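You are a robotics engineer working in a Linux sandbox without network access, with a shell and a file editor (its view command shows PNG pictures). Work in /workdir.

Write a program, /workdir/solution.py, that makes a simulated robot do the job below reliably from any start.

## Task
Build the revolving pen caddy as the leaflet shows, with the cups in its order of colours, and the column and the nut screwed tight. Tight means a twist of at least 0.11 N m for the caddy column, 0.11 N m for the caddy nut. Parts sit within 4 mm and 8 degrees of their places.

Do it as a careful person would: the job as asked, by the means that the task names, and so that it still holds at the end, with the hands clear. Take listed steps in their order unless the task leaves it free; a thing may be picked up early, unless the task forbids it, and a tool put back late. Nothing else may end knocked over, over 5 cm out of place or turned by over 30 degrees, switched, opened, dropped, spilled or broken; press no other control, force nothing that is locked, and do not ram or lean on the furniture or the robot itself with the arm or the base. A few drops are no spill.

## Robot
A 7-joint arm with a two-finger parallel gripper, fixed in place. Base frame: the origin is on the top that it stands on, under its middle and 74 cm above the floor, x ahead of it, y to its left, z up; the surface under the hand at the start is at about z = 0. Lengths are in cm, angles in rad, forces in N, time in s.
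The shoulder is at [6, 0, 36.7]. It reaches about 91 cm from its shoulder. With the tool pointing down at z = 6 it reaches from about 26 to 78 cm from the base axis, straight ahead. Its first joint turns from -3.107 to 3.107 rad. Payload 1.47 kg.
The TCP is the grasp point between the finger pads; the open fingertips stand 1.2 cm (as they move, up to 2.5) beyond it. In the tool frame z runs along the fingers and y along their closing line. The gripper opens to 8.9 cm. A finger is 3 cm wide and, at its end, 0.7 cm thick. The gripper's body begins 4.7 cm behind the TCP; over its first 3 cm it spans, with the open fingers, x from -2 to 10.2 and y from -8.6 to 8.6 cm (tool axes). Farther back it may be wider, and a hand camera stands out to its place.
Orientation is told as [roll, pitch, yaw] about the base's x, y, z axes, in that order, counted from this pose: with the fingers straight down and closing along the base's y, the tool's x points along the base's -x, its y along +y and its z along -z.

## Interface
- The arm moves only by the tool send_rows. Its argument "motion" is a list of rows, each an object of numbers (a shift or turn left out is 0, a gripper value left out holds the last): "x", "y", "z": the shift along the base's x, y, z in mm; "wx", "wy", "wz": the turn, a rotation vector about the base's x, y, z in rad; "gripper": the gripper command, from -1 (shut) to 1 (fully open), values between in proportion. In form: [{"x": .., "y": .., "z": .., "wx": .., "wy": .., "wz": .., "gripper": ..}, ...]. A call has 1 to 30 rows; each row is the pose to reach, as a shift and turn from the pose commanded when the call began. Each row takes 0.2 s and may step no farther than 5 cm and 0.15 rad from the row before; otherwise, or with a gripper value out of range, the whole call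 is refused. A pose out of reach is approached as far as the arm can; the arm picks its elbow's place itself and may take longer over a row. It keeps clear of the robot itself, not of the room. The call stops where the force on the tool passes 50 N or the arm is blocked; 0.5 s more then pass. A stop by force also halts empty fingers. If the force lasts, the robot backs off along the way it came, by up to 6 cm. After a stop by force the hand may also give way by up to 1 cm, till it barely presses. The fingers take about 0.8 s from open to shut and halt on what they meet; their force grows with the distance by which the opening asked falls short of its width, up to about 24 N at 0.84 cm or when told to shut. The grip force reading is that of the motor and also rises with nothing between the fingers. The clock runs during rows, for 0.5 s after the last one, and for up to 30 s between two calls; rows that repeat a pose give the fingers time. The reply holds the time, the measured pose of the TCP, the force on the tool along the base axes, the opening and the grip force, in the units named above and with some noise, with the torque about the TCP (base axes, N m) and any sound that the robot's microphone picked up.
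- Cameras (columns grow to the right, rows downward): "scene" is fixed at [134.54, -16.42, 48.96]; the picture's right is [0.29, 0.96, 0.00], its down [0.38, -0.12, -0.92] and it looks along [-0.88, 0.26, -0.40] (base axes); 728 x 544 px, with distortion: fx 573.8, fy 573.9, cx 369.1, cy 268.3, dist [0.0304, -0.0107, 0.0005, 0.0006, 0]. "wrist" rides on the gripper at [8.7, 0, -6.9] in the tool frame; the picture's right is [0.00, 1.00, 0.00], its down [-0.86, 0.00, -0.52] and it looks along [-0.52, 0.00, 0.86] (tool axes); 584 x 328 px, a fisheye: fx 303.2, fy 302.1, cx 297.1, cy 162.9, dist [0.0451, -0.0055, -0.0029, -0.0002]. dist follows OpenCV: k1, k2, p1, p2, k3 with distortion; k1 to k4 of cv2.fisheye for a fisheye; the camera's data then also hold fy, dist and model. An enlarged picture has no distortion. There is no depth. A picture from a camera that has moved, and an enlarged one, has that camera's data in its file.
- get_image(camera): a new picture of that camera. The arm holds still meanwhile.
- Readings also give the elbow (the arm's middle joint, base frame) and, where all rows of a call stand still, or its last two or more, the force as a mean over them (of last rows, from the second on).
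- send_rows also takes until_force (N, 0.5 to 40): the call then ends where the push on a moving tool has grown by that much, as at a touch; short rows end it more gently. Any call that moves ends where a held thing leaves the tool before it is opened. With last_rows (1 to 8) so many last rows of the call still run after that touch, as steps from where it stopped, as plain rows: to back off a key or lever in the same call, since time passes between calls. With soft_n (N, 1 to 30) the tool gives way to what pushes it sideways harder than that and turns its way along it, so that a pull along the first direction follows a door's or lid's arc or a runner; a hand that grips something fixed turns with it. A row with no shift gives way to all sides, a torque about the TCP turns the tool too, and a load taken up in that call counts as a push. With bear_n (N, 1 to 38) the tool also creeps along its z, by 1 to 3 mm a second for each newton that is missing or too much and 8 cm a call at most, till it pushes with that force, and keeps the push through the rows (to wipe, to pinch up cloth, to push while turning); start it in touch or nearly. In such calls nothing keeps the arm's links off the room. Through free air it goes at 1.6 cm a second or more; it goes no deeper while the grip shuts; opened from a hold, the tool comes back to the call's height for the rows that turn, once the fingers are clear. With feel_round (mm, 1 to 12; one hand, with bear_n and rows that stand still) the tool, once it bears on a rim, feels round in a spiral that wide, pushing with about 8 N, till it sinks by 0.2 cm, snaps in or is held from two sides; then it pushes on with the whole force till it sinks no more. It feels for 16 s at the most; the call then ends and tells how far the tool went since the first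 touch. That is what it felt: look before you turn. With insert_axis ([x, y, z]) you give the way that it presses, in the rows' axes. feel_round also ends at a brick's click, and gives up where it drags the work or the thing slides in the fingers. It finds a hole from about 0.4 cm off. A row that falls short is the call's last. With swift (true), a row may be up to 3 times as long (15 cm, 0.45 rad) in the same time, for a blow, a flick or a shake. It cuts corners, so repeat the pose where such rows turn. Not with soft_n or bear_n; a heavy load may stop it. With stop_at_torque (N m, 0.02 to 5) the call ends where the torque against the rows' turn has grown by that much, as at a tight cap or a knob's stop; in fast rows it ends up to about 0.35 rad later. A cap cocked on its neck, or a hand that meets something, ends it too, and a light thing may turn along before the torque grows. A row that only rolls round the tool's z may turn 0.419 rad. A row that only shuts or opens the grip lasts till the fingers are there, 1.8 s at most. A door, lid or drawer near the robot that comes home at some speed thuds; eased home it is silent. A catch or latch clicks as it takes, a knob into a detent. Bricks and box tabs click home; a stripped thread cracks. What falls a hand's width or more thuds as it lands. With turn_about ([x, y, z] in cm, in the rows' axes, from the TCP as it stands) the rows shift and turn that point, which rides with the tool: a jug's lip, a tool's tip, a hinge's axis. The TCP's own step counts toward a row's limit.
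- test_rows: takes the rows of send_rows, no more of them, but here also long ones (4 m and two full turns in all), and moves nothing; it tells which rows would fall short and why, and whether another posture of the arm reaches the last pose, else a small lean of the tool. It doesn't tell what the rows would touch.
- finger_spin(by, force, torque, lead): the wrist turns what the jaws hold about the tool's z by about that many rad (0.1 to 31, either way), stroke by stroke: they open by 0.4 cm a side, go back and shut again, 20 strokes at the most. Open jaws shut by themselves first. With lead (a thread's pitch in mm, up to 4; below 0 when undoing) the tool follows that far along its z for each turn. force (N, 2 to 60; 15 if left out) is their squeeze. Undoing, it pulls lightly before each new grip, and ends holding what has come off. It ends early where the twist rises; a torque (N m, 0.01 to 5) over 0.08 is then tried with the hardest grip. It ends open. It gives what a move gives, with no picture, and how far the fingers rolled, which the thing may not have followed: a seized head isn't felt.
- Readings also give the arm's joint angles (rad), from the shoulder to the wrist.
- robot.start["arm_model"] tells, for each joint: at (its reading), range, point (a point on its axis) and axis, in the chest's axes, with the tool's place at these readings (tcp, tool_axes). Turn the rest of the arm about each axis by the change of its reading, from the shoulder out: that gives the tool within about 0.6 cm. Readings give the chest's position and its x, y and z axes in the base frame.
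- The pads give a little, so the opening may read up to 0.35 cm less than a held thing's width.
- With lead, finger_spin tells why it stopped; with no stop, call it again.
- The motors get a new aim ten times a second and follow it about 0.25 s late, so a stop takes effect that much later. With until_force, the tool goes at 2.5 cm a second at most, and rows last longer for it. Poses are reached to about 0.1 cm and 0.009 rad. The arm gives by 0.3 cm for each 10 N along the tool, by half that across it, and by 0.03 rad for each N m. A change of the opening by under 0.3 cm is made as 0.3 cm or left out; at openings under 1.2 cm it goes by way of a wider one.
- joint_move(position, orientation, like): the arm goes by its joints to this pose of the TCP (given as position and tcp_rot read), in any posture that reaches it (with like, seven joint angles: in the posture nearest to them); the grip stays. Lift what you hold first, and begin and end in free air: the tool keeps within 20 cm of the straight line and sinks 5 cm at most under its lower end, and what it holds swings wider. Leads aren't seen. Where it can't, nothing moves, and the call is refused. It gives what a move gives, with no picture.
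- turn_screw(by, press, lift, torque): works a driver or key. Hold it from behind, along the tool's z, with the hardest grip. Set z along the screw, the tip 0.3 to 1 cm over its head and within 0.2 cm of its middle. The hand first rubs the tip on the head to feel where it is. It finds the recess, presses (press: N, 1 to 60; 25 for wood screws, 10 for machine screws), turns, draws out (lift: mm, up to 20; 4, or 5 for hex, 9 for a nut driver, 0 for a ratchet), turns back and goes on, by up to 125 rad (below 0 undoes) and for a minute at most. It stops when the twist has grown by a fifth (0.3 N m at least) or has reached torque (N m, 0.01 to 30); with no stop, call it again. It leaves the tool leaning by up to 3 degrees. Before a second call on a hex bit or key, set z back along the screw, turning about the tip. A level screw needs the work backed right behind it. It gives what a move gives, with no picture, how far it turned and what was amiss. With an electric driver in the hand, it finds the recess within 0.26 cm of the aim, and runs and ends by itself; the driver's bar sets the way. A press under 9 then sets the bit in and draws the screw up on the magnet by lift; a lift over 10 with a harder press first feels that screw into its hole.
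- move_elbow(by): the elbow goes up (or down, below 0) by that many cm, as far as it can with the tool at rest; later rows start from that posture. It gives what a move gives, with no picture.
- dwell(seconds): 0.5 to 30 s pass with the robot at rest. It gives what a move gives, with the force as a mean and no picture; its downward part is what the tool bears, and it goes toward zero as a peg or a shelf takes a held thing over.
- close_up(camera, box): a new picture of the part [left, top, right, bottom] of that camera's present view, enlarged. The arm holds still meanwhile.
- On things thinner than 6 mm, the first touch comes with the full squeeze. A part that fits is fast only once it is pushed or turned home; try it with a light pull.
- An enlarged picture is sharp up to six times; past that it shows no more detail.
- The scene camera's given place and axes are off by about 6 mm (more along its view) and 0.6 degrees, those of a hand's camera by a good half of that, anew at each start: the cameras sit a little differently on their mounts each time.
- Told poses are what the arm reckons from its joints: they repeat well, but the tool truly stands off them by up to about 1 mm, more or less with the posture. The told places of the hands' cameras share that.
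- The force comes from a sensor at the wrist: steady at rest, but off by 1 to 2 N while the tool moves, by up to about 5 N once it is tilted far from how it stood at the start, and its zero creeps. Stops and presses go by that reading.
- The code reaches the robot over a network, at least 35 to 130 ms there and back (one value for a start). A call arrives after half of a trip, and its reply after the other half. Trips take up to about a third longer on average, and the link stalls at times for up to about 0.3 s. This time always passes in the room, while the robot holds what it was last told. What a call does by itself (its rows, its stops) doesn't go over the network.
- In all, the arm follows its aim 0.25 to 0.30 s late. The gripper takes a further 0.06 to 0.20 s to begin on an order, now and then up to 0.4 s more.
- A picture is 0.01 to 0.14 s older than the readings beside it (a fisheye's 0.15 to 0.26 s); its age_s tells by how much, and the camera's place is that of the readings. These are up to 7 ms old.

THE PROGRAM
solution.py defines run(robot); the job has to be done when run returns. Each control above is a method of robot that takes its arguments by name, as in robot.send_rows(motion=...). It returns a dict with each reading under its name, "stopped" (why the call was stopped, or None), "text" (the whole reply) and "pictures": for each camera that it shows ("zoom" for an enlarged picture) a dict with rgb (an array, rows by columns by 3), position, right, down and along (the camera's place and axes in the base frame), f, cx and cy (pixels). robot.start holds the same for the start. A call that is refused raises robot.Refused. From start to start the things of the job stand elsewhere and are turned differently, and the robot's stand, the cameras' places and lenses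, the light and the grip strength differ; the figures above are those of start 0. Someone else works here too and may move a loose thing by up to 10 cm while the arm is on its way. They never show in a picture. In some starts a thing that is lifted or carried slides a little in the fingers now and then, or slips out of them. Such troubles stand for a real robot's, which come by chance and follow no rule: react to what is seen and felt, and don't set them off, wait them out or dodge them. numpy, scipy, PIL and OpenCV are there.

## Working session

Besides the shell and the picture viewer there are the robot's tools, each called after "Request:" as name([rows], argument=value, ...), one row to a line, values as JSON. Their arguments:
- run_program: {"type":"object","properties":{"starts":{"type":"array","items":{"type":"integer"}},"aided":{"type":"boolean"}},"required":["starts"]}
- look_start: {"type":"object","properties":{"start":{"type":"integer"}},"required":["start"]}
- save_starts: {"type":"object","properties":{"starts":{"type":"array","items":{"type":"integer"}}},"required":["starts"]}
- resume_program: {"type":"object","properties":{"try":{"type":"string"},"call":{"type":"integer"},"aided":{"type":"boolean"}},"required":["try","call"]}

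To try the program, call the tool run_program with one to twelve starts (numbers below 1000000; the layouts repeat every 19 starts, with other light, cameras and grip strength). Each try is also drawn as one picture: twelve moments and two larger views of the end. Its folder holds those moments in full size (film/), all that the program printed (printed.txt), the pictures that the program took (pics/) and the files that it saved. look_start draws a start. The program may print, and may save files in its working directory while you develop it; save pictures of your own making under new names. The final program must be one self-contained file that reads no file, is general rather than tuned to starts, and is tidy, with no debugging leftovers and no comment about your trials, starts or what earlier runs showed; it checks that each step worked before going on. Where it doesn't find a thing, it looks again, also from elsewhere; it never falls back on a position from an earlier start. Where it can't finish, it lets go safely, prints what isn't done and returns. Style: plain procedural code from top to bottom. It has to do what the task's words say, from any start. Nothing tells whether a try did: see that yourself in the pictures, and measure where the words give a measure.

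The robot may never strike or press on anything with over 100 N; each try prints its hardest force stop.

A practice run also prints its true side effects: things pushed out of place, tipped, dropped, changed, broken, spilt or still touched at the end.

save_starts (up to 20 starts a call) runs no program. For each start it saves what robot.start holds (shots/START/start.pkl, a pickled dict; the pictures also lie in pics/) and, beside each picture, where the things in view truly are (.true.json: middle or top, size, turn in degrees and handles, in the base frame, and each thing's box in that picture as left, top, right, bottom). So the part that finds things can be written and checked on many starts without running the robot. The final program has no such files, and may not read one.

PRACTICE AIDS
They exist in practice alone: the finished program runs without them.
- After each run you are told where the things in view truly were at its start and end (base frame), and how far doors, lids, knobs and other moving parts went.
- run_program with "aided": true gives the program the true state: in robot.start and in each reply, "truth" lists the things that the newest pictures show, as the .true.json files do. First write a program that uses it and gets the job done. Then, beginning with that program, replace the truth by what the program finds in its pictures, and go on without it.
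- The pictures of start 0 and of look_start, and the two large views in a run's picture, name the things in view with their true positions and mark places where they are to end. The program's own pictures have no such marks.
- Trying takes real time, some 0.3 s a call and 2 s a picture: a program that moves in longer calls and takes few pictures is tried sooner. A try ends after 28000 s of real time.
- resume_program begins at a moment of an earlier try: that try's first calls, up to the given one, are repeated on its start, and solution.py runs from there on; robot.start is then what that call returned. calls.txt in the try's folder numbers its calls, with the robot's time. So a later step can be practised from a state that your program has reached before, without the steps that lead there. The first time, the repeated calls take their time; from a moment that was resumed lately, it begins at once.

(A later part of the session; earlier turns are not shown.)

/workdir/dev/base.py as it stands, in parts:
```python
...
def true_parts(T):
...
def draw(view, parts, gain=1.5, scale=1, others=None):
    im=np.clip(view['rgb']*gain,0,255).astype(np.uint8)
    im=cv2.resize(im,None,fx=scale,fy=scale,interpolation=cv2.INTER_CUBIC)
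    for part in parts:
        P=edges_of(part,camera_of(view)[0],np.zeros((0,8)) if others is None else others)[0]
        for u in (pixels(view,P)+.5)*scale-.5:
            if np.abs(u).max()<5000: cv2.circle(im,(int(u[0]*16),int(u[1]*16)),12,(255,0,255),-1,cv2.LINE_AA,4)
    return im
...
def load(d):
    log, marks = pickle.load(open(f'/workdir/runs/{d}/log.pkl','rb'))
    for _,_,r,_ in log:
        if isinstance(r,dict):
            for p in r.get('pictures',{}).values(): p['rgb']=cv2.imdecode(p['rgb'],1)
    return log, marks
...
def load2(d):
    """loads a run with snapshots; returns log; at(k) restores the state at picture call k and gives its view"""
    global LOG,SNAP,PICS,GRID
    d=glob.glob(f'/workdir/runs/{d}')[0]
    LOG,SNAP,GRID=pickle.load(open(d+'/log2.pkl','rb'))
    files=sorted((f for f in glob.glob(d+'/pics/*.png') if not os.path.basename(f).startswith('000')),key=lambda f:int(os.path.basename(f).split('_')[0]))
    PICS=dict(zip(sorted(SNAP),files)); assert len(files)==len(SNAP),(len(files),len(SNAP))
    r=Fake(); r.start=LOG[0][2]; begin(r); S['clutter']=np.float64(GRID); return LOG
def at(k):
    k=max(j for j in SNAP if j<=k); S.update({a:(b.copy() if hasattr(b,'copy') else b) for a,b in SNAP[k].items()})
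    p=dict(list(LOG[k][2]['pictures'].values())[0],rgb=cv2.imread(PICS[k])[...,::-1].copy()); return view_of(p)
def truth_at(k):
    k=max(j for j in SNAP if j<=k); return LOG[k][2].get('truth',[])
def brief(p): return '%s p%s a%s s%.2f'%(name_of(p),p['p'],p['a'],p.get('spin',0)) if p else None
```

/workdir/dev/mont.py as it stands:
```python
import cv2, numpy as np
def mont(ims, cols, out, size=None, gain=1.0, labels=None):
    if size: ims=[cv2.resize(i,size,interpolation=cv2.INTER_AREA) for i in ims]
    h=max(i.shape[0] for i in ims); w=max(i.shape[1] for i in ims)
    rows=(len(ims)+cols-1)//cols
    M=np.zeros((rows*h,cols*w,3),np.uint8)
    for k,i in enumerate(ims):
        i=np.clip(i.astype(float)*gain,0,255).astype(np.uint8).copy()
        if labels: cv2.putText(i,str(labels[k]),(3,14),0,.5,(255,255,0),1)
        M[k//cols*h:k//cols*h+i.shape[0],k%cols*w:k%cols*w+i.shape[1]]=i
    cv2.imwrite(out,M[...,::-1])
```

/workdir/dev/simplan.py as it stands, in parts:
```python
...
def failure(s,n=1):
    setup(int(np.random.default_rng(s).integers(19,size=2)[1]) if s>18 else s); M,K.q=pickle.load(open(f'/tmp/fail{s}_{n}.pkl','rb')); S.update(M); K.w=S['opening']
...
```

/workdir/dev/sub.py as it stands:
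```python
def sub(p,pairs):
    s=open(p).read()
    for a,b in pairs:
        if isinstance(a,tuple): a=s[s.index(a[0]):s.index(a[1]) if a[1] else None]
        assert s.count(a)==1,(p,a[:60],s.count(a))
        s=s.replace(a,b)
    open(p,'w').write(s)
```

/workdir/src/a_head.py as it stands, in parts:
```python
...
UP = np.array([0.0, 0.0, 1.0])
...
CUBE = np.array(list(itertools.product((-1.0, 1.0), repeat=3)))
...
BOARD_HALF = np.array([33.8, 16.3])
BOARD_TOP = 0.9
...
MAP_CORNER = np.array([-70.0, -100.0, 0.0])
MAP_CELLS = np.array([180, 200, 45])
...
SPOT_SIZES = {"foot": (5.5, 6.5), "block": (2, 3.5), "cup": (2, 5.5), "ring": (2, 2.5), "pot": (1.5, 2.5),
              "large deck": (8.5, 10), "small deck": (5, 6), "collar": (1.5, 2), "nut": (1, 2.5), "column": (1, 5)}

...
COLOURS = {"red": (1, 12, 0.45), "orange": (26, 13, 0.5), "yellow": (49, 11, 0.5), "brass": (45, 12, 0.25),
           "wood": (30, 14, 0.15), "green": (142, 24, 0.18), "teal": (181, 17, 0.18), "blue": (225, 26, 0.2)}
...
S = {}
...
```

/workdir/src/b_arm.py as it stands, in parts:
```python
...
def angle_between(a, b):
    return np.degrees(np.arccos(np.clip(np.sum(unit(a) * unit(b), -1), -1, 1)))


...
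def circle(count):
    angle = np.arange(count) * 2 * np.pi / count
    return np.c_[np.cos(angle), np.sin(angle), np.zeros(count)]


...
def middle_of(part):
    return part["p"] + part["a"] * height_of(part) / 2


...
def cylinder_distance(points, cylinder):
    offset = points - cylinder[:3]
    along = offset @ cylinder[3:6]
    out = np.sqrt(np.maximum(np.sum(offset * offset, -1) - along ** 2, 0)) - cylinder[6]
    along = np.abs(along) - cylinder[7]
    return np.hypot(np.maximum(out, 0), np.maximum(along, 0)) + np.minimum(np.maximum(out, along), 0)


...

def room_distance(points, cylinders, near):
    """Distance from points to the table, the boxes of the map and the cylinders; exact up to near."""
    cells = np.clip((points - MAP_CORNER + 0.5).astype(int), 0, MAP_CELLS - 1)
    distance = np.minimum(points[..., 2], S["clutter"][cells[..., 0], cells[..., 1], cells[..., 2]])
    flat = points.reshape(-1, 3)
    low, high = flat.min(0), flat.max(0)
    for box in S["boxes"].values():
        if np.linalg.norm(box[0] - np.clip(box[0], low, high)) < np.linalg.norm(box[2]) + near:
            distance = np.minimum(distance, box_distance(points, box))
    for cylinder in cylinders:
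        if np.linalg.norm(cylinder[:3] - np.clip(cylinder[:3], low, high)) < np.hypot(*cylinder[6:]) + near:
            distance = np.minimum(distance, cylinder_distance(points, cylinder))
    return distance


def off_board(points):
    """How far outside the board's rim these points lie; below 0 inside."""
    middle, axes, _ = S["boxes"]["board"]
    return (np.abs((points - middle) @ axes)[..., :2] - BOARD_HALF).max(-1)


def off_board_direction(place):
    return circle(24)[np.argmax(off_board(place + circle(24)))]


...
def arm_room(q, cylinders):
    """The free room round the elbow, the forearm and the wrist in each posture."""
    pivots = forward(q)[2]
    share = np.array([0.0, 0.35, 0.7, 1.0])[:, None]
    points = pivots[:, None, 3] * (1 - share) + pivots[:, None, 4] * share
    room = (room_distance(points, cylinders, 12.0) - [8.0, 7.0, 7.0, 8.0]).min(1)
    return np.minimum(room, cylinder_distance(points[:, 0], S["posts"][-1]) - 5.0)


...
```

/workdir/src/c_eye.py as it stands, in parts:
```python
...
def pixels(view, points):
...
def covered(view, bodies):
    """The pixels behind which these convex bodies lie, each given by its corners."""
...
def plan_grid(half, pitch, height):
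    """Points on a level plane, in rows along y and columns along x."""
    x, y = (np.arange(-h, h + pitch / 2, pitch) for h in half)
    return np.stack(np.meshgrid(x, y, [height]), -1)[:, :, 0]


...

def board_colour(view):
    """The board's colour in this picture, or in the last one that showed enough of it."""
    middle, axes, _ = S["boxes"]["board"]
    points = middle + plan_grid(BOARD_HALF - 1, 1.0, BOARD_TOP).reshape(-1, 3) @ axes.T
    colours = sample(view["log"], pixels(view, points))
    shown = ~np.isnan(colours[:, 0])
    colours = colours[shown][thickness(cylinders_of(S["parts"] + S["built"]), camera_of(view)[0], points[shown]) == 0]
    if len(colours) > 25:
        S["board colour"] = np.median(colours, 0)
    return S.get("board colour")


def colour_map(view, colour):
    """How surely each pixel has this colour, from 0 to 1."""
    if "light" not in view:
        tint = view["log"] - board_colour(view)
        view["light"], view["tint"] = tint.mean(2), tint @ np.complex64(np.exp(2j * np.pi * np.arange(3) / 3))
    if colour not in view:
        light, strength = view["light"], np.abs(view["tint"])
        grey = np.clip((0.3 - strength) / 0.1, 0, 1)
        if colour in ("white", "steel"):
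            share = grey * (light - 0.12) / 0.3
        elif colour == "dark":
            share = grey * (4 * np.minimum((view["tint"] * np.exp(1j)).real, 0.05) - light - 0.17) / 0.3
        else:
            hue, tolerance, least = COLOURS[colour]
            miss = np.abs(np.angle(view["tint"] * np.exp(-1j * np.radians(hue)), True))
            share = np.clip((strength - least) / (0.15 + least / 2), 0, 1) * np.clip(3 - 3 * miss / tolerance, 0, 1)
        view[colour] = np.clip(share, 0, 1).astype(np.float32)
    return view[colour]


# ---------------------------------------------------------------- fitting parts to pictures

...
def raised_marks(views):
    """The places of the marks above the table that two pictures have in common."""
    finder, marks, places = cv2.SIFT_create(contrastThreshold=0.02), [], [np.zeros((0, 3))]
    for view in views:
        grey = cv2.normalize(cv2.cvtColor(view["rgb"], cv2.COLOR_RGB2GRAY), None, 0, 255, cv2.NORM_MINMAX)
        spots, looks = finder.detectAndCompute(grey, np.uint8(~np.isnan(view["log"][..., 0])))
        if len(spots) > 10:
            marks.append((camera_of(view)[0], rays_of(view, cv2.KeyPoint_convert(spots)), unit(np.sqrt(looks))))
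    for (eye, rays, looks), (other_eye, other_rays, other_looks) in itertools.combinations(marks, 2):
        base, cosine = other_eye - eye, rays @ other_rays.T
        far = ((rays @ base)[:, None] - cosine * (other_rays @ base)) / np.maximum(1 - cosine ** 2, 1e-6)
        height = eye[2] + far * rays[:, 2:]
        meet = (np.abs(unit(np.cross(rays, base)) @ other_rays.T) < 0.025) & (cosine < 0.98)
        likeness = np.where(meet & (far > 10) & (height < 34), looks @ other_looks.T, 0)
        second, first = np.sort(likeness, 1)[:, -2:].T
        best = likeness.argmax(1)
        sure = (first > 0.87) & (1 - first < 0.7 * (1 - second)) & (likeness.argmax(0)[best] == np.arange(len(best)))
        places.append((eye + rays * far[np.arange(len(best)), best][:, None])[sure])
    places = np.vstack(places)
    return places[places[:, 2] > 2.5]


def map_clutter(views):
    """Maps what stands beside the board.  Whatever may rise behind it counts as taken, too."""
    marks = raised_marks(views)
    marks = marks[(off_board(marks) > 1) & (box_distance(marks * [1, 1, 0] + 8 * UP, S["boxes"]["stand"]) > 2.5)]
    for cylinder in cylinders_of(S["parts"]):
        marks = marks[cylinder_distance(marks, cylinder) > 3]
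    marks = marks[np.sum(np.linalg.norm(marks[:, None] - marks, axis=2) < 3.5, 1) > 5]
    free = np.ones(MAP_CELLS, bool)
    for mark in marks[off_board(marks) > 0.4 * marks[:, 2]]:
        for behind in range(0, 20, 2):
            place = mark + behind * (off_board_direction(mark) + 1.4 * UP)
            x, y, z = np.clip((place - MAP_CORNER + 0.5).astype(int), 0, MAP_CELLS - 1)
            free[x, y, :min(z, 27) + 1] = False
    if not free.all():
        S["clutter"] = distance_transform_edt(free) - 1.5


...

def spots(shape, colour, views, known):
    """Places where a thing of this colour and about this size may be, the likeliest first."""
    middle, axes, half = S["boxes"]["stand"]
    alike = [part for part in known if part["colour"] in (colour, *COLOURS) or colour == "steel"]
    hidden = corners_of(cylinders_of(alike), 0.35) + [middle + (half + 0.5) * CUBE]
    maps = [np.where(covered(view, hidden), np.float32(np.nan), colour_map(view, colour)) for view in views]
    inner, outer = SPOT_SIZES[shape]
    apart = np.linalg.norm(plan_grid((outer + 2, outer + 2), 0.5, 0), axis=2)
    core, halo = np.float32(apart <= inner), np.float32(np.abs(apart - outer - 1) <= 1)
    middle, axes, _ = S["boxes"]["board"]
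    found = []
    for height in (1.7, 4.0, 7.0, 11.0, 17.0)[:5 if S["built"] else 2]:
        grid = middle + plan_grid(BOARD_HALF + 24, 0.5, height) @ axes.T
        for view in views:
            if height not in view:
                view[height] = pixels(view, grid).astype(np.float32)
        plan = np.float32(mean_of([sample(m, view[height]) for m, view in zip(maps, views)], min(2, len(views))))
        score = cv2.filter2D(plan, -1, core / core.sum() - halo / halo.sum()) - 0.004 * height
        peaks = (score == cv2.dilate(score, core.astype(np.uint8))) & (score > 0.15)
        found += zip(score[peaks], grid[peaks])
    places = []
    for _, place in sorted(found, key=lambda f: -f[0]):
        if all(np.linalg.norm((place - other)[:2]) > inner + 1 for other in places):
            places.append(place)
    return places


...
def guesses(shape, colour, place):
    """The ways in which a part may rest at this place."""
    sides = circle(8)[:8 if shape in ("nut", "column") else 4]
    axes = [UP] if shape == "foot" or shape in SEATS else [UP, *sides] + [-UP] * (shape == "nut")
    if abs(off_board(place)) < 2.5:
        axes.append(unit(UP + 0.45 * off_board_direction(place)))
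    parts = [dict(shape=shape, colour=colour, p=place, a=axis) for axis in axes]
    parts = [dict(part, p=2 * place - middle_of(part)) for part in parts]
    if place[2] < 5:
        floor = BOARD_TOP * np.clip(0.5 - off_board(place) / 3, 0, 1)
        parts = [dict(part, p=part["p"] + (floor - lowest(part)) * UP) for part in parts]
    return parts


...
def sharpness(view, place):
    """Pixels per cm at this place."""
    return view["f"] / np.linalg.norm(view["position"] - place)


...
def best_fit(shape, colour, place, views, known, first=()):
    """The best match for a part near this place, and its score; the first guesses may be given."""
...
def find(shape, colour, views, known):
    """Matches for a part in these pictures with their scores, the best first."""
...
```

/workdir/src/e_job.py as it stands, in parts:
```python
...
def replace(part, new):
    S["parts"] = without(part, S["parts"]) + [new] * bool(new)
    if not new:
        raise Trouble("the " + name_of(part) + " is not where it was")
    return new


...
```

View /workdir/dev/a.png

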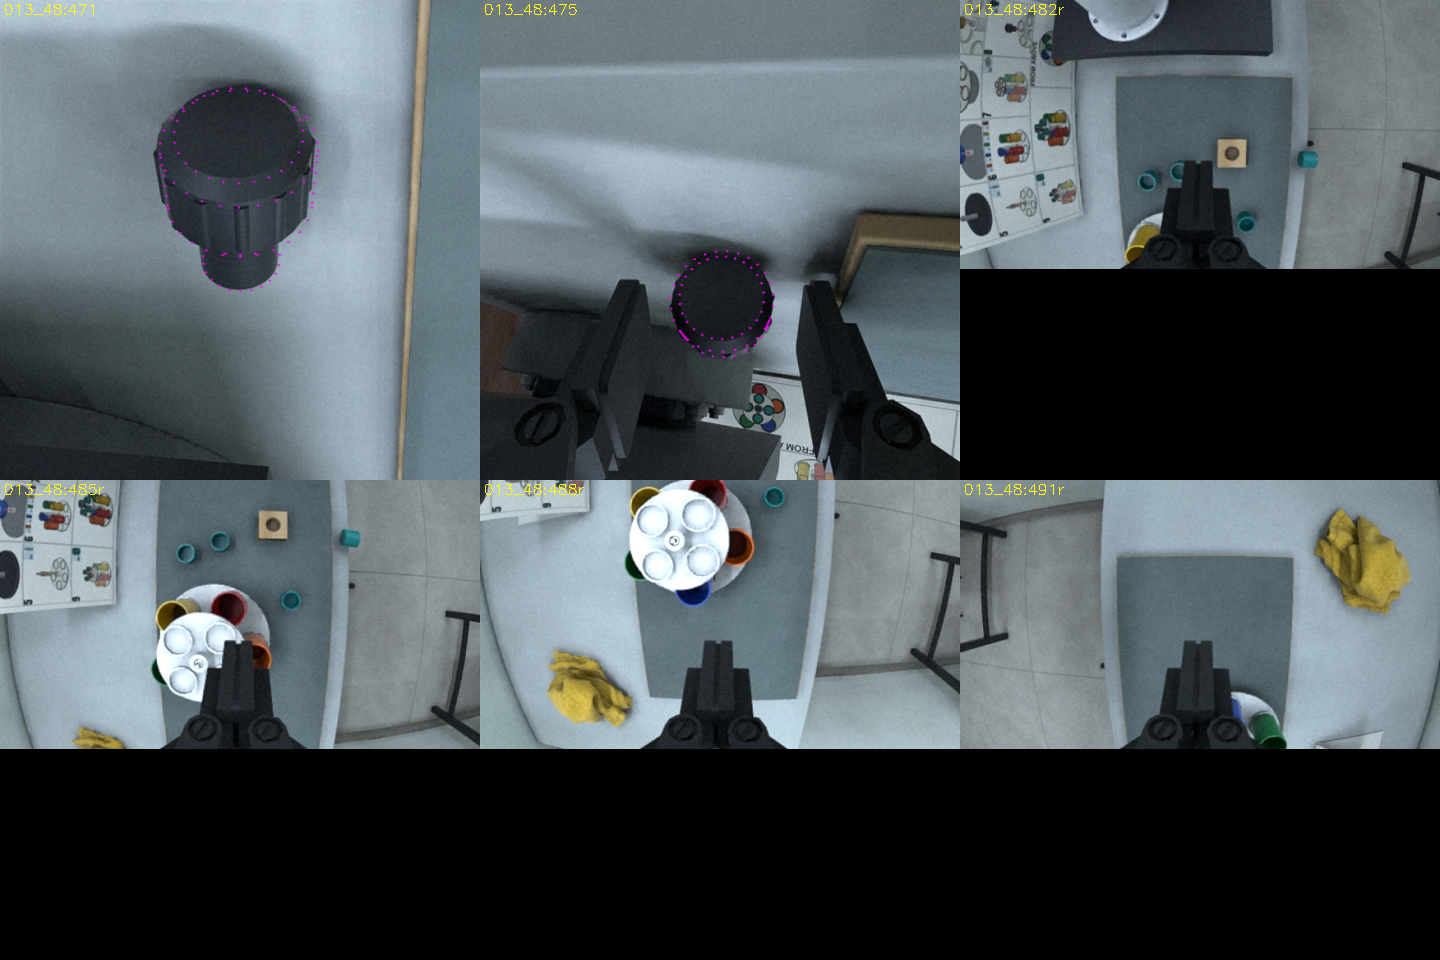

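```bash
cd /workdir
f(){ grep -B$3 -A$4 "$2" runs/013_start$1/events.txt | grep -v "refit\|survey" | cut -c1-150; echo; }; f 57 "won't go down" 16 7; f 47 "did not get tight" 14 12; f 39 "left its seat" 12 6; f 43 "near the robot" 6 1 | head -12
```

```text
 146 inspect collar p[31.22  1.58  1.42] t21 -> collar p[31.21  1.62  1.46] t20
 146 measure collar p[31.21  1.62  1.46] t20 moved [0.06 0.14 0.52]
 149 measure collar p[31.23  1.61  1.48] t20 moved [ 0.02 -0.01  0.02]
 153 is_between_fingers True 0.89 95 [-0.    0.02 -0.04]
 155 grip collar step 3 w 2.81 tilt 1.06 held [-1.02 -0.    2.17] [ 0.36 -0.   -0.93]
 160 measure_held [-0.99 -0.07  2.25] [ 0.35 -0.   -0.94] 0.78
 164 lower collar 0.38 False
 168 measure_held [-0.99 -0.03  2.25] [ 0.35 -0.   -0.94] 0.79
 172 lower collar 0.41 False
 173 STOP send_rows stopped in row 3: it sank and bears again, or is held from two sides; the commanded pose is now the measured one
 177 measure_held [-0.98 -0.06  2.28] [ 0.35 -0.   -0.94] 0.78
 181 lower collar 0.36 False
 182 STOP send_rows stopped in row 3: it sank and bears again, or is held from two sides; the commanded pose is now the measured one
 183 TROUBLE the collar won't go down
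 184 TROUBLE there is no way to set the collar down
 207 inspect collar p[50.1  13.56  6.9 ] t0 -> collar p[50.02 13.54  6.94] t0
 216 is_seated collar True 0.88 166 [ 0.   -0.01  0.09]

 386 inspect column p[ 39.25 -65.01   1.97] t90 -> column p[ 39.11 -64.88   2.18] t91
 390 measure column p[ 39.16 -64.81   2.18] t91 moved [ 0.05  0.07 -0.01]
 394 is_between_fingers True 0.79 98 [ 0.05  0.   -0.11]
 396 grip column step None w 2.20 tilt 36.58 held [4.54 0.   5.56] [-0.81 -0.   -0.58]
 401 measure_held [ 4.3  -0.01  5.77] [-0.8   0.01 -0.59] 0.80
 403 lower column 0.12 True
 410 measure column p[  7.96 -36.73   0.9 ] t0 moved [0.01 0.03 0.01]
 414 is_between_fingers True 0.77 127 [0.02 0.   0.02]
 416 grip column step 4 w 2.16 tilt 0.17 held [-0.   -0.    7.65] [ 0. -0. -1.]
 421 measure_held [-0.01 -0.01  7.62] [-0.    0.01 -1.  ] 0.78
 423 lower column 0.86 True
 425 STOP finger_spin the twist at the wrist rose to the torque asked for
 425 screw_down False 0.55 [ 0.1  -0.07 15.27]
 428 TROUBLE the column did not get tight
 448 measure column p[ 25.71 -44.81   8.12] t0 moved [-0.    0.03  0.12]
 452 is_between_fingers True 0.76 125 [ 0.04 -0.04 -0.04]
 454 grip column step 4 w 2.20 tilt 0.31 held [-0.01  0.    7.69] [-0. -0. -1.]
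 455 STOP finger_spin the twist at the wrist rose to the torque asked for
 455 screw_down True 0.11 [-0.06  0.03 14.9 ]
 460 is_seated column True 0.68 165 [0.02 0.   0.01]
 464 measure blue cup p[  0.28 -29.28   0.92] t0 moved [0.14 0.19 0.03]
 468 is_between_fingers True 0.91 119 [-0.   -0.02  0.01]

 654 is_seated pot True 0.87 92 [ 0.03 -0.03 -0.05]
 663 is_seated blue cup True 0.71 252 [ 0.07 -0.14 -0.02]
 663 is_seated green cup False 0.40 206 [0. 0. 0.]
 663 is_seated yellow cup True 0.78 143 [-0.17 -0.02 -0.  ]
 663 is_seated red cup True 0.77 117 [ 0.07  0.12 -0.02]
 663 is_seated orange cup True 0.76 214 [ 0.13  0.08 -0.  ]
 663 is_seated pot True 0.76 230 [-0.04  0.04  0.02]
 663 is_seated pot True 0.76 227 [0.02 0.01 0.03]
 663 is_seated pot True 0.71 187 [ 0.04 -0.01  0.04]
 663 is_seated pot True 0.75 186 [-0.05 -0.07  0.04]
 663 TROUBLE a part has left its seat
 682 inspect green cup p[35.58  4.92  4.28] t0 -> green cup p[35.51  4.76  4.27] t0
 691 is_seated green cup True 0.79 231 [-0.1  -0.06 -0.02]

 473 follow [-1.34  0.84  1.32 -0.04 -1.97  0.2   1.36]
 481 inspect pot p[-26.6   42.3    1.47] t87 -> None
 490 inspect pot p[-26.11  52.64   1.66] t92 -> None
 505 REFUSED joint_move it found no way there; nothing moved
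 508 follow [-0.57  0.05  0.54 -0.01 -0.48  0.02  0.35]
 511 REFUSED joint_move it found no way there; nothing moved
 512 STOP send_rows stopped in row 20: the arm was blocked (arm near the robot's body); the commanded pose is now the measured one
 512 follow [-0.29  0.02  0.3   0.   -0.09 -0.   -3.05]
 512 TROUBLE the move was stopped: stopped in row 20: the arm was blocked (arm near the robot's body); the commanded pose is now the measured one
```

```bash
cd /workdir; cat > dev/t38.py <<'EOF'
import pickle,glob,numpy as np
np.set_printoptions(precision=1,suppress=True,linewidth=200)
tot=0
for d in sorted(glob.glob('runs/01[23]_*/log2.pkl')):
    L=pickle.load(open(d,'rb'))[0]; q=None
    for k,(n,kw,r,_) in enumerate(L):
        tot+=n=='joint_move'
        if isinstance(r,str):
            nx=next(x[2] for x in L[k+1:] if isinstance(x[2],dict) and 'joint angles' in x[2])
            print(d[5:16].replace('_start',':'),k,p,q,'->',np.array(kw['position']),np.array(kw['like']))
        elif 'joint angles' in r: q=np.array(r['joint angles']); p=np.array(r['position'])
print(tot)
EOF
python dev/t38.py | sed 's/  */ /g; s/\[ /[/g; s/ \]/]/g'
```

```text
012:23 494 [39. 37. 12.5] [0.7 1.1 0. 1.1 0.2 1.8 0.5] -> [28.7 35. 13.2] [0.8 0.6 0. 1.8 0.4 1.4 -2.8]
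012:26 468 [26.5 38.1 12.8] [1.2 0.6 0. 1.8 -0.2 1.3 -0.2] -> [25.6 36.1 12.7] [1.4 0.6 -0. 1.9 -0.7 1.4 2.7]
012:26 647 [43.9 -28.9 11.5] [-0.8 0.6 -0. 1.8 0.5 1.2 0.5] -> [42. -11.7 12.1] [-0.7 0.6 0. 2. 0.6 1.4 -2.8]
012:27 86 [40.8 3.6 19.2] [-0.1 0. -0.1 2.5 0.7 1. 0.7] -> [44.1 22.1 13.1] [0.5 0.7 -0. 2.8 -0. -1.3 -0.]
012:30 594 [-1.3 44.8 12.3] [1.8 0.6 0.1 1.8 -0.4 1.3 -0.2] -> [2.5 44.1 12.4] [1.3 0.8 0. 1.7 0.6 1.5 -2.7]
012:35 436 [42.5 22.6 12.4] [0.4 0.5 0. 2. 0.3 1.2 1.1] -> [29.2 35.8 12.7] [0.7 0.6 0. 2. 0.6 1.2 -2.7]
012:37 630 [28. 47.4 11.3] [1.3 1.1 -0.1 1. -0.2 1.8 2.8] -> [22. 38.7 14.] [1. 0.9 0. 1.5 0.3 1.8 0.2]
012:51 213 [12.3 -18.9 24.7] [-1.6 -1. -0. 3. 0.4 1.2 2.3] -> [10.4 -18.2 20.6] [-1.5 -0.8 -0. 3. 0.2 1.1 2.5]
012:51 217 [10.5 -18.2 20.6] [-1.6 -0.8 0.1 3. 0.3 1.1 2.4] -> [11.9 -19.7 20.6] [-1.4 -0.7 -0. 3. 0.2 1. -1.]
012:51 227 [17.8 -14. 19.8] [-0.5 -0.7 -0. 3. -0.4 1.1 -1.8] -> [17.8 -14. 22.9] [-0.5 -0.8 -0. 3. -0.3 1.2 -1.8]
012:51 363 [25.2 -19.7 45.4] [-0.7 -0.5 -0.1 2.1 -0. 1.7 -1.8] -> [14.4 -18.1 42.3] [-1.5 -0.9 -0. 2.4 0.3 1.7 2.1]
012:51 368 [14.4 -18.1 42.2] [-2.1 -0.9 0.3 2.4 0.5 1.9 1.7] -> [14.4 -18.1 30.3] [-1.5 -0.9 -0. 2.8 0.3 1.4 2.]
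012:51 614 [24.5 47.2 23.6] [0.8 0.1 0.3 2.7 -0.2 -0.5 -0.3] -> [19.4 40.2 20.1] [1. 0.4 0. 1.9 0.5 1.4 0.5]
012:51 798 [39.9 -13. 12.2] [-0.1 0.2 -0. 2.6 -1.2 0.7 -0.6] -> [41.2 -15.2 12.7] [-0. 0.5 -0. 2.1 -0.7 1.3 2.7]
012:55 419 [8.5 -29.1 27.3] [-1.4 -0.6 -0. 2.7 -0. 1. -0.4] -> [8. -22.7 19.4] [-1.5 -0.7 0. 3. -0. 0.8 -0.4]
012:55 740 [16.9 -20.3 31.9] [-1.2 -0.6 -0. 2.6 0.1 1.5 2.3] -> [15. -13.3 25.7] [-1.2 -0.7 -0. 2.8 0.2 1.4 2.3]
013:39 320 [45. 46.7 12.1] [0.7 0.6 0.1 1.9 1.1 0.5 1.4] -> [45.2 39. 16.7] [0.4 0.7 0. 1.7 1. 1.3 -2.4]
013:39 380 [46.2 34.6 12.5] [0.5 0.5 0. 2.1 1. 0.7 1.3] -> [44.9 39.3 17.5] [0.4 0.7 0. 1.7 1. 1.3 -2.4]
013:39 524 [40.3 -14.3 12.1] [0. 0.2 -0.1 2.6 -1.3 0.8 2.7] -> [41.8 -15.4 13.] [-0.1 0.5 -0. 2.1 -0.6 1.2 -0.4]
013:40 181 [17.2 -18.8 19.6] [-1. -0.5 0. 2.9 0. 1. 0.] -> [13.4 -17.5 20.] [-1.3 -0.7 -0. 3. 0.1 1. 2.2]
013:43 94 [7.5 64.5 36.1] [1.4 0.3 0.1 1.7 0.3 0.8 -0.8] -> [-23.9 46.2 21.3] [2.1 0.2 0. 2.2 0.6 0.4 -2.2]
013:43 103 [-18. 50.6 20.2] [2. 0.3 0. 2.1 0.5 0.4 1.1] -> [-18.9 41.9 17.3] [2.2 0.2 0. 2.4 1.7 0.2 2.]
013:43 122 [32.6 41.8 30.4] [0.9 -0.1 0.1 2.3 0.6 0.6 0.4] -> [-19.2 48.3 18.5] [2.1 0.3 0. 2.2 1.4 0.2 -0.1]
013:43 258 [7.6 64.5 36.1] [1.4 0.3 0.1 1.7 0.3 0.8 -0.8] -> [-20.1 48.4 20.6] [2. 0.3 0. 2.1 0.3 0.5 2.3]
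013:43 264 [-20.1 48.3 20.6] [1.9 0.3 0.1 2.1 0.2 0.5 2.4] -> [-24.1 46.3 21.3] [2.1 0.3 0. 2.2 0.6 0.4 -2.2]
013:43 288 [32.8 41.7 30.4] [0.8 -0.1 0.1 2.3 0.6 0.6 0.4] -> [-19.2 48.4 18.5] [2.1 0.3 0. 2.2 1.4 0.2 -0.1]
013:43 348 [39.9 11.4 12.4] [0.6 0.1 0. 2.6 -1.2 0.7 2.4] -> [42.6 13.6 16.3] [0.7 0.6 -0. 1.9 -0.6 1.5 -0.4]
013:43 446 [7.5 64.6 36.] [1.4 0.3 0.1 1.7 0.3 0.8 -0.8] -> [-21.1 49.3 20.6] [2. 0.3 0. 2.2 0.6 0.4 -2.3]
013:43 452 [-21.1 49.2 20.6] [1.5 0.3 0.5 2.2 0.3 0.3 -2.] -> [-19.6 50.7 20.4] [2. 0.3 0. 2.1 0.5 0.4 1.2]
013:43 461 [-17.6 50.5 17.5] [1.9 0.4 0.1 2.1 1.1 0.4 0.5] -> [-19.5 44.2 15.] [2. 0.3 0. 2.2 0.7 0.5 0.4]
013:43 465 [-19.4 44.2 15.] [1.9 0.3 0.1 2.2 0.7 0.5 0.5] -> [-20.7 39.7 15.] [2.2 0.2 0. 2.4 0.9 0.2 2.9]
013:43 468 [-20.6 40. 15.] [1.5 0.3 0.6 2.5 0.4 0.2 3.] -> [-20. 42.2 15.2] [2. 0.3 0. 2.3 0.8 0.5 -3.]
013:43 505 [35.3 37.6 29.5] [0.8 -0.1 0.1 2.3 -0. 0.6 -0.7] -> [-22.2 47.8 20.3] [2.1 0.3 0. 2.2 0.1 0.3 -2.3]
013:43 511 [-22.2 47.8 20.3] [1.5 0.3 0.5 2.2 -0.4 0.3 -1.9] -> [-21. 48.5 20.3] [2.1 0.3 -0. 2.2 -0.1 0.3 2.3]
013:47 268 [8.1 -26.6 19.9] [-1.5 -0.5 -0. 2.9 -0. 0.7 0.1] -> [8.7 -24.5 19.9] [-1.5 -0.6 0. 3. -0. 0.8 -2.5]
013:47 667 [3.2 -27.5 12.2] [-1.8 0.4 -0.1 2.3 0.3 1.2 0.2] -> [2.9 -30.4 13.] [-1.4 0.4 -0. 2.3 -0.4 1.2 2.9]
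013:48 366 [23.6 15.4 12.7] [1. 0. 0. 2.7 -0.6 0.9 -0.7] -> [35.7 24.9 17.2] [1.1 0.3 -0. 2.3 -0.9 1.2 2.6]
013:52 457 [4.9 -28.4 12.3] [-1.7 -0. -0.4 2.9 1.6 0.8 0.4] -> [2.9 -30. 12.8] [-2. 0.3 0. 2.4 0.6 1.1 -2.8]
013:56 219 [20.8 -20. 30.] [-1. -0.5 0. 2.6 0. 1.3 0.1] -> [16.9 -18.7 30.4] [-1.2 -0.8 -0. 2.7 0.1 1.4 2.4]
013:56 231 [19.1 -16.9 19.5] [-0.9 -0.5 -0. 2.9 -0. 1. -1.9] -> [13.7 -24.3 37.9] [-1.3 -0.8 -0. 2.5 0. 1.4 0.8]
013:56 235 [13.7 -24.3 38.] [-1.7 -0.8 0.3 2.5 0.2 1.4 0.6] -> [12.5 -20.1 19.8] [-1.3 -0.8 -0. 3.1 0. 0.9 0.8]
013:56 353 [24. -18.1 12.3] [-1. 0.2 -0.1 2.6 0.4 1. 0.3] -> [26.2 -18.3 16.2] [-1.3 0.2 -0. 2.5 0.7 1.3 -2.8]
2793
```

```bash
cd /workdir; cat > dev/col0.py <<'EOF'
exec(open('dev/base.py').read())
def after(d,word):
    """the four board views after the first trouble with this word, and the truth"""
    L=load2(d); ev=open(f'runs/{d}/events.txt').read().split('\n')
    k=[int(e[:4]) for e in ev if ' TROUBLE ' in e[:14] and word in e][0]
    ks=[j for j in sorted(SNAP) if j>k and L[j][0]=='get_image'][:4]
    V=[at(j) for j in ks]; T=true_parts([t for j in ks for t in truth_at(j)])
    return V,T,ks
RUNS=['013_start%d'%s for s in (48,57,74,56,39,40,41,43,44,47,52)]
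EOF
cat > dev/t39.py <<'EOF'
exec(open('dev/col0.py').read())
ims=[];Ls=[]
for d in RUNS:
    V,T,ks=after(d,'drop column'); c=[t for t in T if t['shape']=='column']
    if not c: print(d,'no truth'); continue
    c=c[0]; ev=[int(e[:4]) for e in open(f'runs/{d}/events.txt').read().split('\n') if ' survey ' in e and int(e[:4])>=ks[-1]]
    print(d,c['c'],c['tilt'],round(off_board(c['c']),1),'calls',ev[0]-ks[-1])
    for v in sorted(V,key=lambda v:np.linalg.norm(pixels(v,c['c'])-[292,110]))[:3]:
        u=pixels(v,c['c']); im=cv2.getRectSubPix(np.clip(v['rgb']*1.2,0,255).astype(np.uint8),(110,110),tuple(map(float,u)))
        ims.append(cv2.resize(im,(220,220),interpolation=cv2.INTER_CUBIC)); Ls.append(d[-2:])
mont(ims,6,'dev/a.png',labels=Ls)
EOF
python dev/t39.py
```

```text
013_start48 [35.8 13.5  6.4] 0 -14.5 calls 40
013_start57 [64.5 10.4  6.4] 0 -14.4 calls 113
013_start74 [35.4  5.6  6.4] 0 -12.0 calls 0
013_start56 [28.8 20.7  2. ] 90 -13.7 calls 63
013_start39 [37.8 34.5  6.4] 0 -9.2 calls 0
013_start40 [39.6 33.7  6.4] 0 -8.4 calls 116
013_start41 [40.4 42.5  2. ] 90 -1.2 calls 114
013_start43 [-0.6 46.2  2. ] 90 -5.8 calls 54
013_start44 [34.7 17.6  6.4] 0 -10.3 calls 0
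013_start47 [  8.5 -26.3   2. ] 90 -8.5 calls 93
013_start52 [  9.3 -23.9   6.4] 0 -7.1 calls 0
```

View /workdir/dev/a.png

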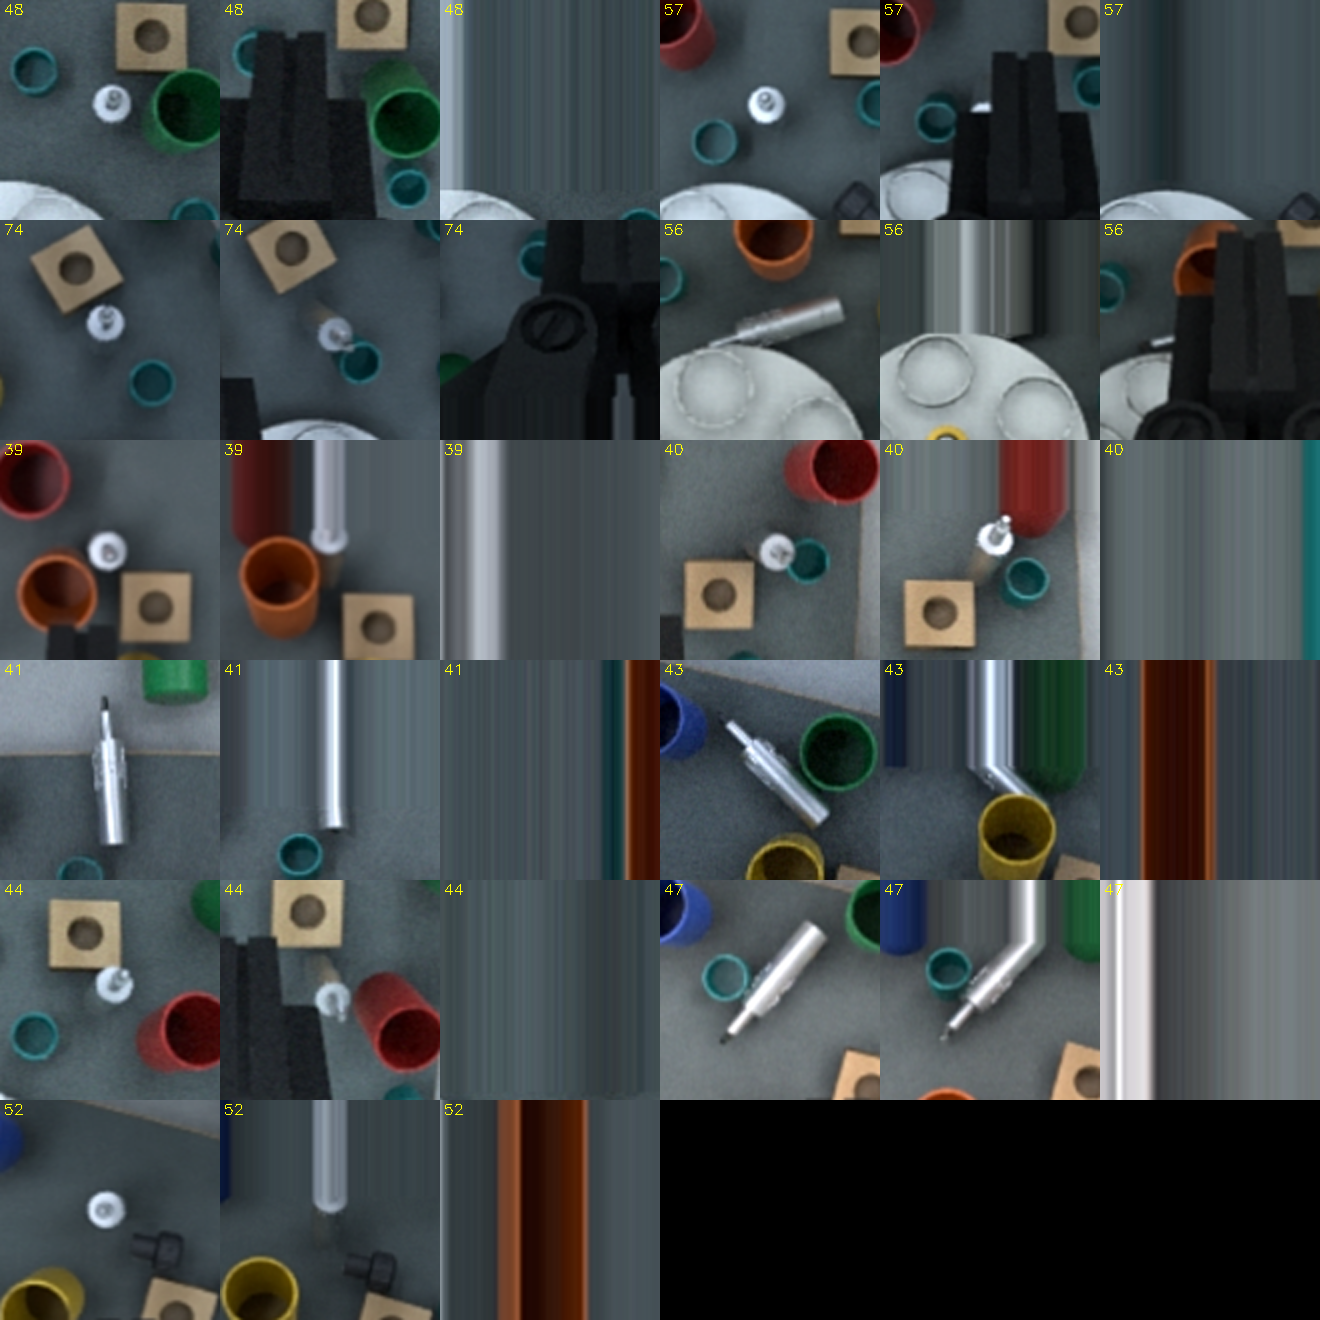

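```bash
cd /workdir; python - <<'EOF'
import sys; sys.path.insert(0,'dev')
from sub import sub
sub('src/c_eye.py',[
(('def colour_map(view, colour):','# ---------------------------------------------------------------- fitting parts to pictures'),'''def colour_map(view, colour):
    """How surely each pixel has this colour, from 0 to 1."""
    if view.get("colour") != colour:
        view.setdefault("board colour", board_colour(view))
        tint = view["log"] - view["board colour"]
        light, tint = tint.mean(2), tint @ np.complex64(np.exp(2j * np.pi * np.arange(3) / 3))
        grey = np.clip((0.3 - np.abs(tint)) / 0.1, 0, 1)
        if colour in ("white", "steel"):
            share = grey * (light - 0.12) / 0.3
        elif colour == "dark":
            share = grey * (4 * np.minimum((tint * np.exp(1j)).real, 0.05) - light - 0.17) / 0.3
        else:
            hue, tolerance, least = COLOURS[colour]
            miss = np.abs(np.angle(tint * np.exp(-1j * np.radians(hue)), True))
            share = np.clip((np.abs(tint) - least) / (0.15 + least / 2), 0, 1) * np.clip(3 - 3 * miss / tolerance, 0, 1)
        view["colour"], view["colour map"] = colour, np.clip(share, 0, 1).astype(np.float32)
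    return view["colour map"]


'''),
('''def spots(shape, colour, views, known):
    """Places where a thing of this colour and about this size may be, the likeliest first."""
''','''def spots(shape, colour, views, known, heights=(1.7, 4.0, 7.0, 11.0, 17.0)):
    """Places where a thing of this colour and about this size may be, the likeliest first.

    Steel shows only against the board."""
'''),
('''    inner, outer = SPOT_SIZES[shape]
    apart = np.linalg.norm(plan_grid((outer + 2, outer + 2), 0.5, 0), axis=2)
    core, halo = np.float32(apart <= inner), np.float32(np.abs(apart - outer - 1) <= 1)
    middle, axes, _ = S["boxes"]["board"]
    found = []
    for height in (1.7, 4.0, 7.0, 11.0, 17.0)[:5 if S["built"] else 2]:
''','''    middle, axes, half = S["boxes"]["board"]
    if colour == "steel":
        maps = [m * covered(view, board_tiles()) for m, view in zip(maps, views)]
    inner, outer = SPOT_SIZES[shape]
    apart = np.linalg.norm(plan_grid((outer + 2, outer + 2), 0.5, 0), axis=2)
    core, halo = np.float32(apart <= inner), np.float32(np.abs(apart - outer - 1) <= 1)
    found = []
    for height in heights[:5 if S["built"] else 2]:
'''),
('''    for _, place in sorted(found, key=lambda f: -f[0]):
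        if all(''','''    for _, place in sorted(found, key=lambda f: -f[0]):
        if clutter_distance(place) > 0 and all('''),
('''def board_colour(view):''','''def board_tiles():
    """The corners of small oblongs that cover the board, all but its very rim."""
    middle, axes, _ = S["boxes"]["board"]
    half = (BOARD_HALF - 0.7) / [8, 4]
    return [middle + np.c_[half * (CUBE[::2, :2] + (x, y)), np.full(4, BOARD_TOP)] @ axes.T
            for x in range(-7, 8, 2) for y in range(-3, 4, 2)]


def board_colour(view):'''),
('''    sides = circle(8)[:8 if shape in ("nut", "column") else 4]
''','''    sides = circle(12) if shape == "column" else circle(8)[:8 if shape == "nut" else 4]
'''),
('''    found = []
    for place in spots(shape, colour, views, known)[:4]:
        part, score = best_fit(shape, colour, place, views, known)
''','''    places = spots(shape, colour, views, known)[:4]
    if shape == "column":
        places = [place - 2 * UP for place in spots(shape, colour, views, known, [8.4])[:2]] + places
    found = []
    for place in places:
        part, score = best_fit(shape, colour, place, views, known)
'''),
('cv2.SIFT_create(contrastThreshold=0.02)','cv2.SIFT_create(1500, contrastThreshold=0.02)'),
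])
sub('src/b_arm.py',[('''    cells = np.clip((points - MAP_CORNER + 0.5).astype(int), 0, MAP_CELLS - 1)
    distance = np.minimum(points[..., 2], S["clutter"][cells[..., 0], cells[..., 1], cells[..., 2]])
''','''    distance = np.minimum(points[..., 2], clutter_distance(points))
'''),
('''def room_distance(points''','''def map_cells(points):
    return tuple(np.moveaxis(np.clip((points - MAP_CORNER + 0.5).astype(int), 0, MAP_CELLS - 1), -1, 0))


def clutter_distance(points):
    return S["clutter"][map_cells(points)]


def room_distance(points'''),
('''    return np.minimum(room, cylinder_distance(points[:, 0], S["posts"][-1]) - 5.0)
''','''    return np.minimum(room, cylinder_distance(points, S["posts"][-1]).min(1) - 5.0)
'''),])
sub('src/c_eye.py',[('''            place = mark + behind * (off_board_direction(mark) + 1.4 * UP)
            x, y, z = np.clip((place - MAP_CORNER + 0.5).astype(int), 0, MAP_CELLS - 1)
''','''            x, y, z = map_cells(mark + behind * (off_board_direction(mark) + 1.4 * UP))
'''),
('''        view.setdefault("board colour", board_colour(view))
''','''        if "board colour" not in view:
            view["board colour"] = board_colour(view)
''')])
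EOF
cat > dev/t40.py <<'EOF'
exec(open('dev/col0.py').read())
for d in RUNS[int(sys.argv[1])::2]:
    V,T,ks=after(d,'drop column'); c=[t for t in T if t['shape']=='column'][0]; t=time.time()
    F=find('column','steel',V,S['parts']+S['built'])
    print(d[-2:],c['tilt'],round(time.time()-t),'; '.join('%.2f %s t%.0f'%(s,(middle_of(p)-c['c']).round(1),angle_between(p['a'],UP)) for p,s in F[:3]),flush=True)
EOF
python dev/t40.py 0 & python dev/t40.py 1; wait
```

```text
48 0 1 0.66 [-0.3  0.1  0. ] t5
57 0 2 0.65 [0.2 0.2 0. ] t5
56 90 3 0.67 [-0.2  0.  -0. ] t90; 0.51 [3.3 0.5 1.7] t78
40 0 1 0.64 [0.  0.1 0.1] t1
74 0 6 0.55 [-0.3 -0.2  0.3] t1; 0.55 [-0.3 -0.2  0.4] t1
39 0 1 0.60 [-0.2  0.   0. ] t1
41 90 9 0.57 [-0.3  0.  -0.3] t91; 0.57 [-0.3  0.  -0.3] t91; 0.45 [ 0.2 -7.5 -0. ] t91
44 0 1 0.60 [ 0.  -0.1  0. ] t1
43 90 12 0.55 [0.7 0.2 0.1] t95; 0.53 [0.1 0.1 4.4] t2; 0.47 [ 3.8  1.8 -0. ] t88
52 0 3 0.60 [-0.1 -0.1 -0. ] t1; 0.40 [ 0.4 -0.2 -0.1] t4
47 90 11 0.52 [-1.5  4.2  4.4] t4; 0.48 [-0.5  2.9  3.9] t90; 0.45 [-1.2  2.1 -0. ] t89
```

```bash
cd /workdir; python - <<'EOF'
import sys; sys.path.insert(0,'dev')
from sub import sub
sub('src/a_head.py',[('''"nut": (1, 2.5), "column": (1, 5)}''','''"nut": (1, 2.5), "column": (3.5, 6),
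              "shoulder": (1, 2)}''')])
sub('src/c_eye.py',[('''    places = spots(shape, colour, views, known)[:4]
    if shape == "column":
        places = [place - 2 * UP for place in spots(shape, colour, views, known, [8.4])[:2]] + places
''','''    if shape == "column":
        places = spots(shape, colour, views, known, [2.0])[:2]
        places += [place - 2 * UP for place in spots("shoulder", colour, views, known, [8.4])[:2]]
    else:
        places = spots(shape, colour, views, known)[:4]
''')])
EOF
python dev/t40.py 0 & python dev/t40.py 1; wait; sed -n '/dev drop pot/,/dev drop column/p' runs/013_start43/events.txt | grep -E "TROUBLE|inspect|survey" | cut -c1-120 | head -12;  sed -n '/dev drop blue/,$p' runs/013_start43/events.txt | grep -E "TROUBLE|inspect|survey" | cut -c1-120 | head
```

```text
48 0 1 0.66 [-0.3  0.1  0. ] t5
57 0 2 0.65 [0.2 0.2 0. ] t5
74 0 3 0.55 [-0.3 -0.2  0.3] t1
39 0 1 0.60 [-0.2  0.   0. ] t1
56 90 3 0.67 [-0.2  0.  -0. ] t90; 0.51 [3.3 0.5 1.7] t78
40 0 1 0.64 [0.  0.1 0.1] t1
41 90 5 0.57 [-0.3  0.  -0.3] t91; 0.45 [ 0.2 -7.5 -0. ] t91; 0.44 [ 0.9 -3.   4.4] t6
44 0 1 0.60 [ 0.  -0.1  0. ] t1
43 90 6 0.56 [0.7 0.2 0. ] t95; 0.55 [-0.3  0.2  4.4] t5; 0.49 [3.7 1.2 4.7] t87
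52 0 2 0.40 [ 0.4 -0.2 -0.1] t4
47 90 7 0.52 [-1.5  4.2  4.4] t4; 0.52 [-1.   2.1  0.2] t82; 0.48 [-0.5  2.9  3.9] t90
  68 TROUBLE dev drop pot
 107 inspect pot p[-28.55  51.62   1.54] t87 -> None
 133 inspect pot p[-27.57  52.06   5.61] t67 -> None
 133 survey 14 missing [('pot', 'teal')]
 232 TROUBLE dev drop column
 420 TROUBLE dev drop blue cup
 460 inspect pot p[-26.15  53.33   5.68] t32 -> None
 481 inspect pot p[-26.6   42.3    1.47] t87 -> None
 490 inspect pot p[-26.11  52.64   1.66] t92 -> None
 512 TROUBLE the move was stopped: stopped in row 20: the arm was blocked (arm near the robot's body); the commanded pos
```

```bash
cd /workdir; cat > dev/t41.py <<'EOF'
exec(open('dev/col0.py').read())
V,T,ks=after('013_start43','drop pot'); print([(t['c'],t['tilt']) for t in T if t['shape']=='pot'],[brief(p) for p in S['parts'] if p['shape']=='pot'])
ims=[draw(v,[p for p in S['parts'] if p['shape']=='pot'],1.3) for v in V]
V,T,ks=after('013_start47','drop column'); c=[t for t in T if t['shape']=='column'][0]
print(spots('column','steel',V,S['parts']+S['built'],[2.0])[:3],c['c'])
F=find('column','steel',V,S['parts']+S['built'])
ims+=[draw(v,[F[1][0]],1.) for v in sorted(V,key=lambda v:-sharpness(v,c['c']))[:2]]
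mont(ims,2,'dev/a.png')
EOF
python dev/t41.py
```

```text
[(array([13.9, 60.3,  2.4]), 0), (array([34.2, 43. ,  1.9]), 20), (array([33.1, 34.1,  2.4]), 0), (array([16.8, 42.6,  2.8]), 0)] ['pot p[33.1  34.32  0.91] a[-0. -0.  1.] s0.16', 'pot p[33.84 42.83  0.5 ] a[0.24 0.24 0.94] s0.02', 'pot p[13.77 60.45  0.9 ] a[0. 0. 1.] s-0.11']
[array([  7.36, -24.75,   2.01])] [  8.5 -26.3   2. ]
```

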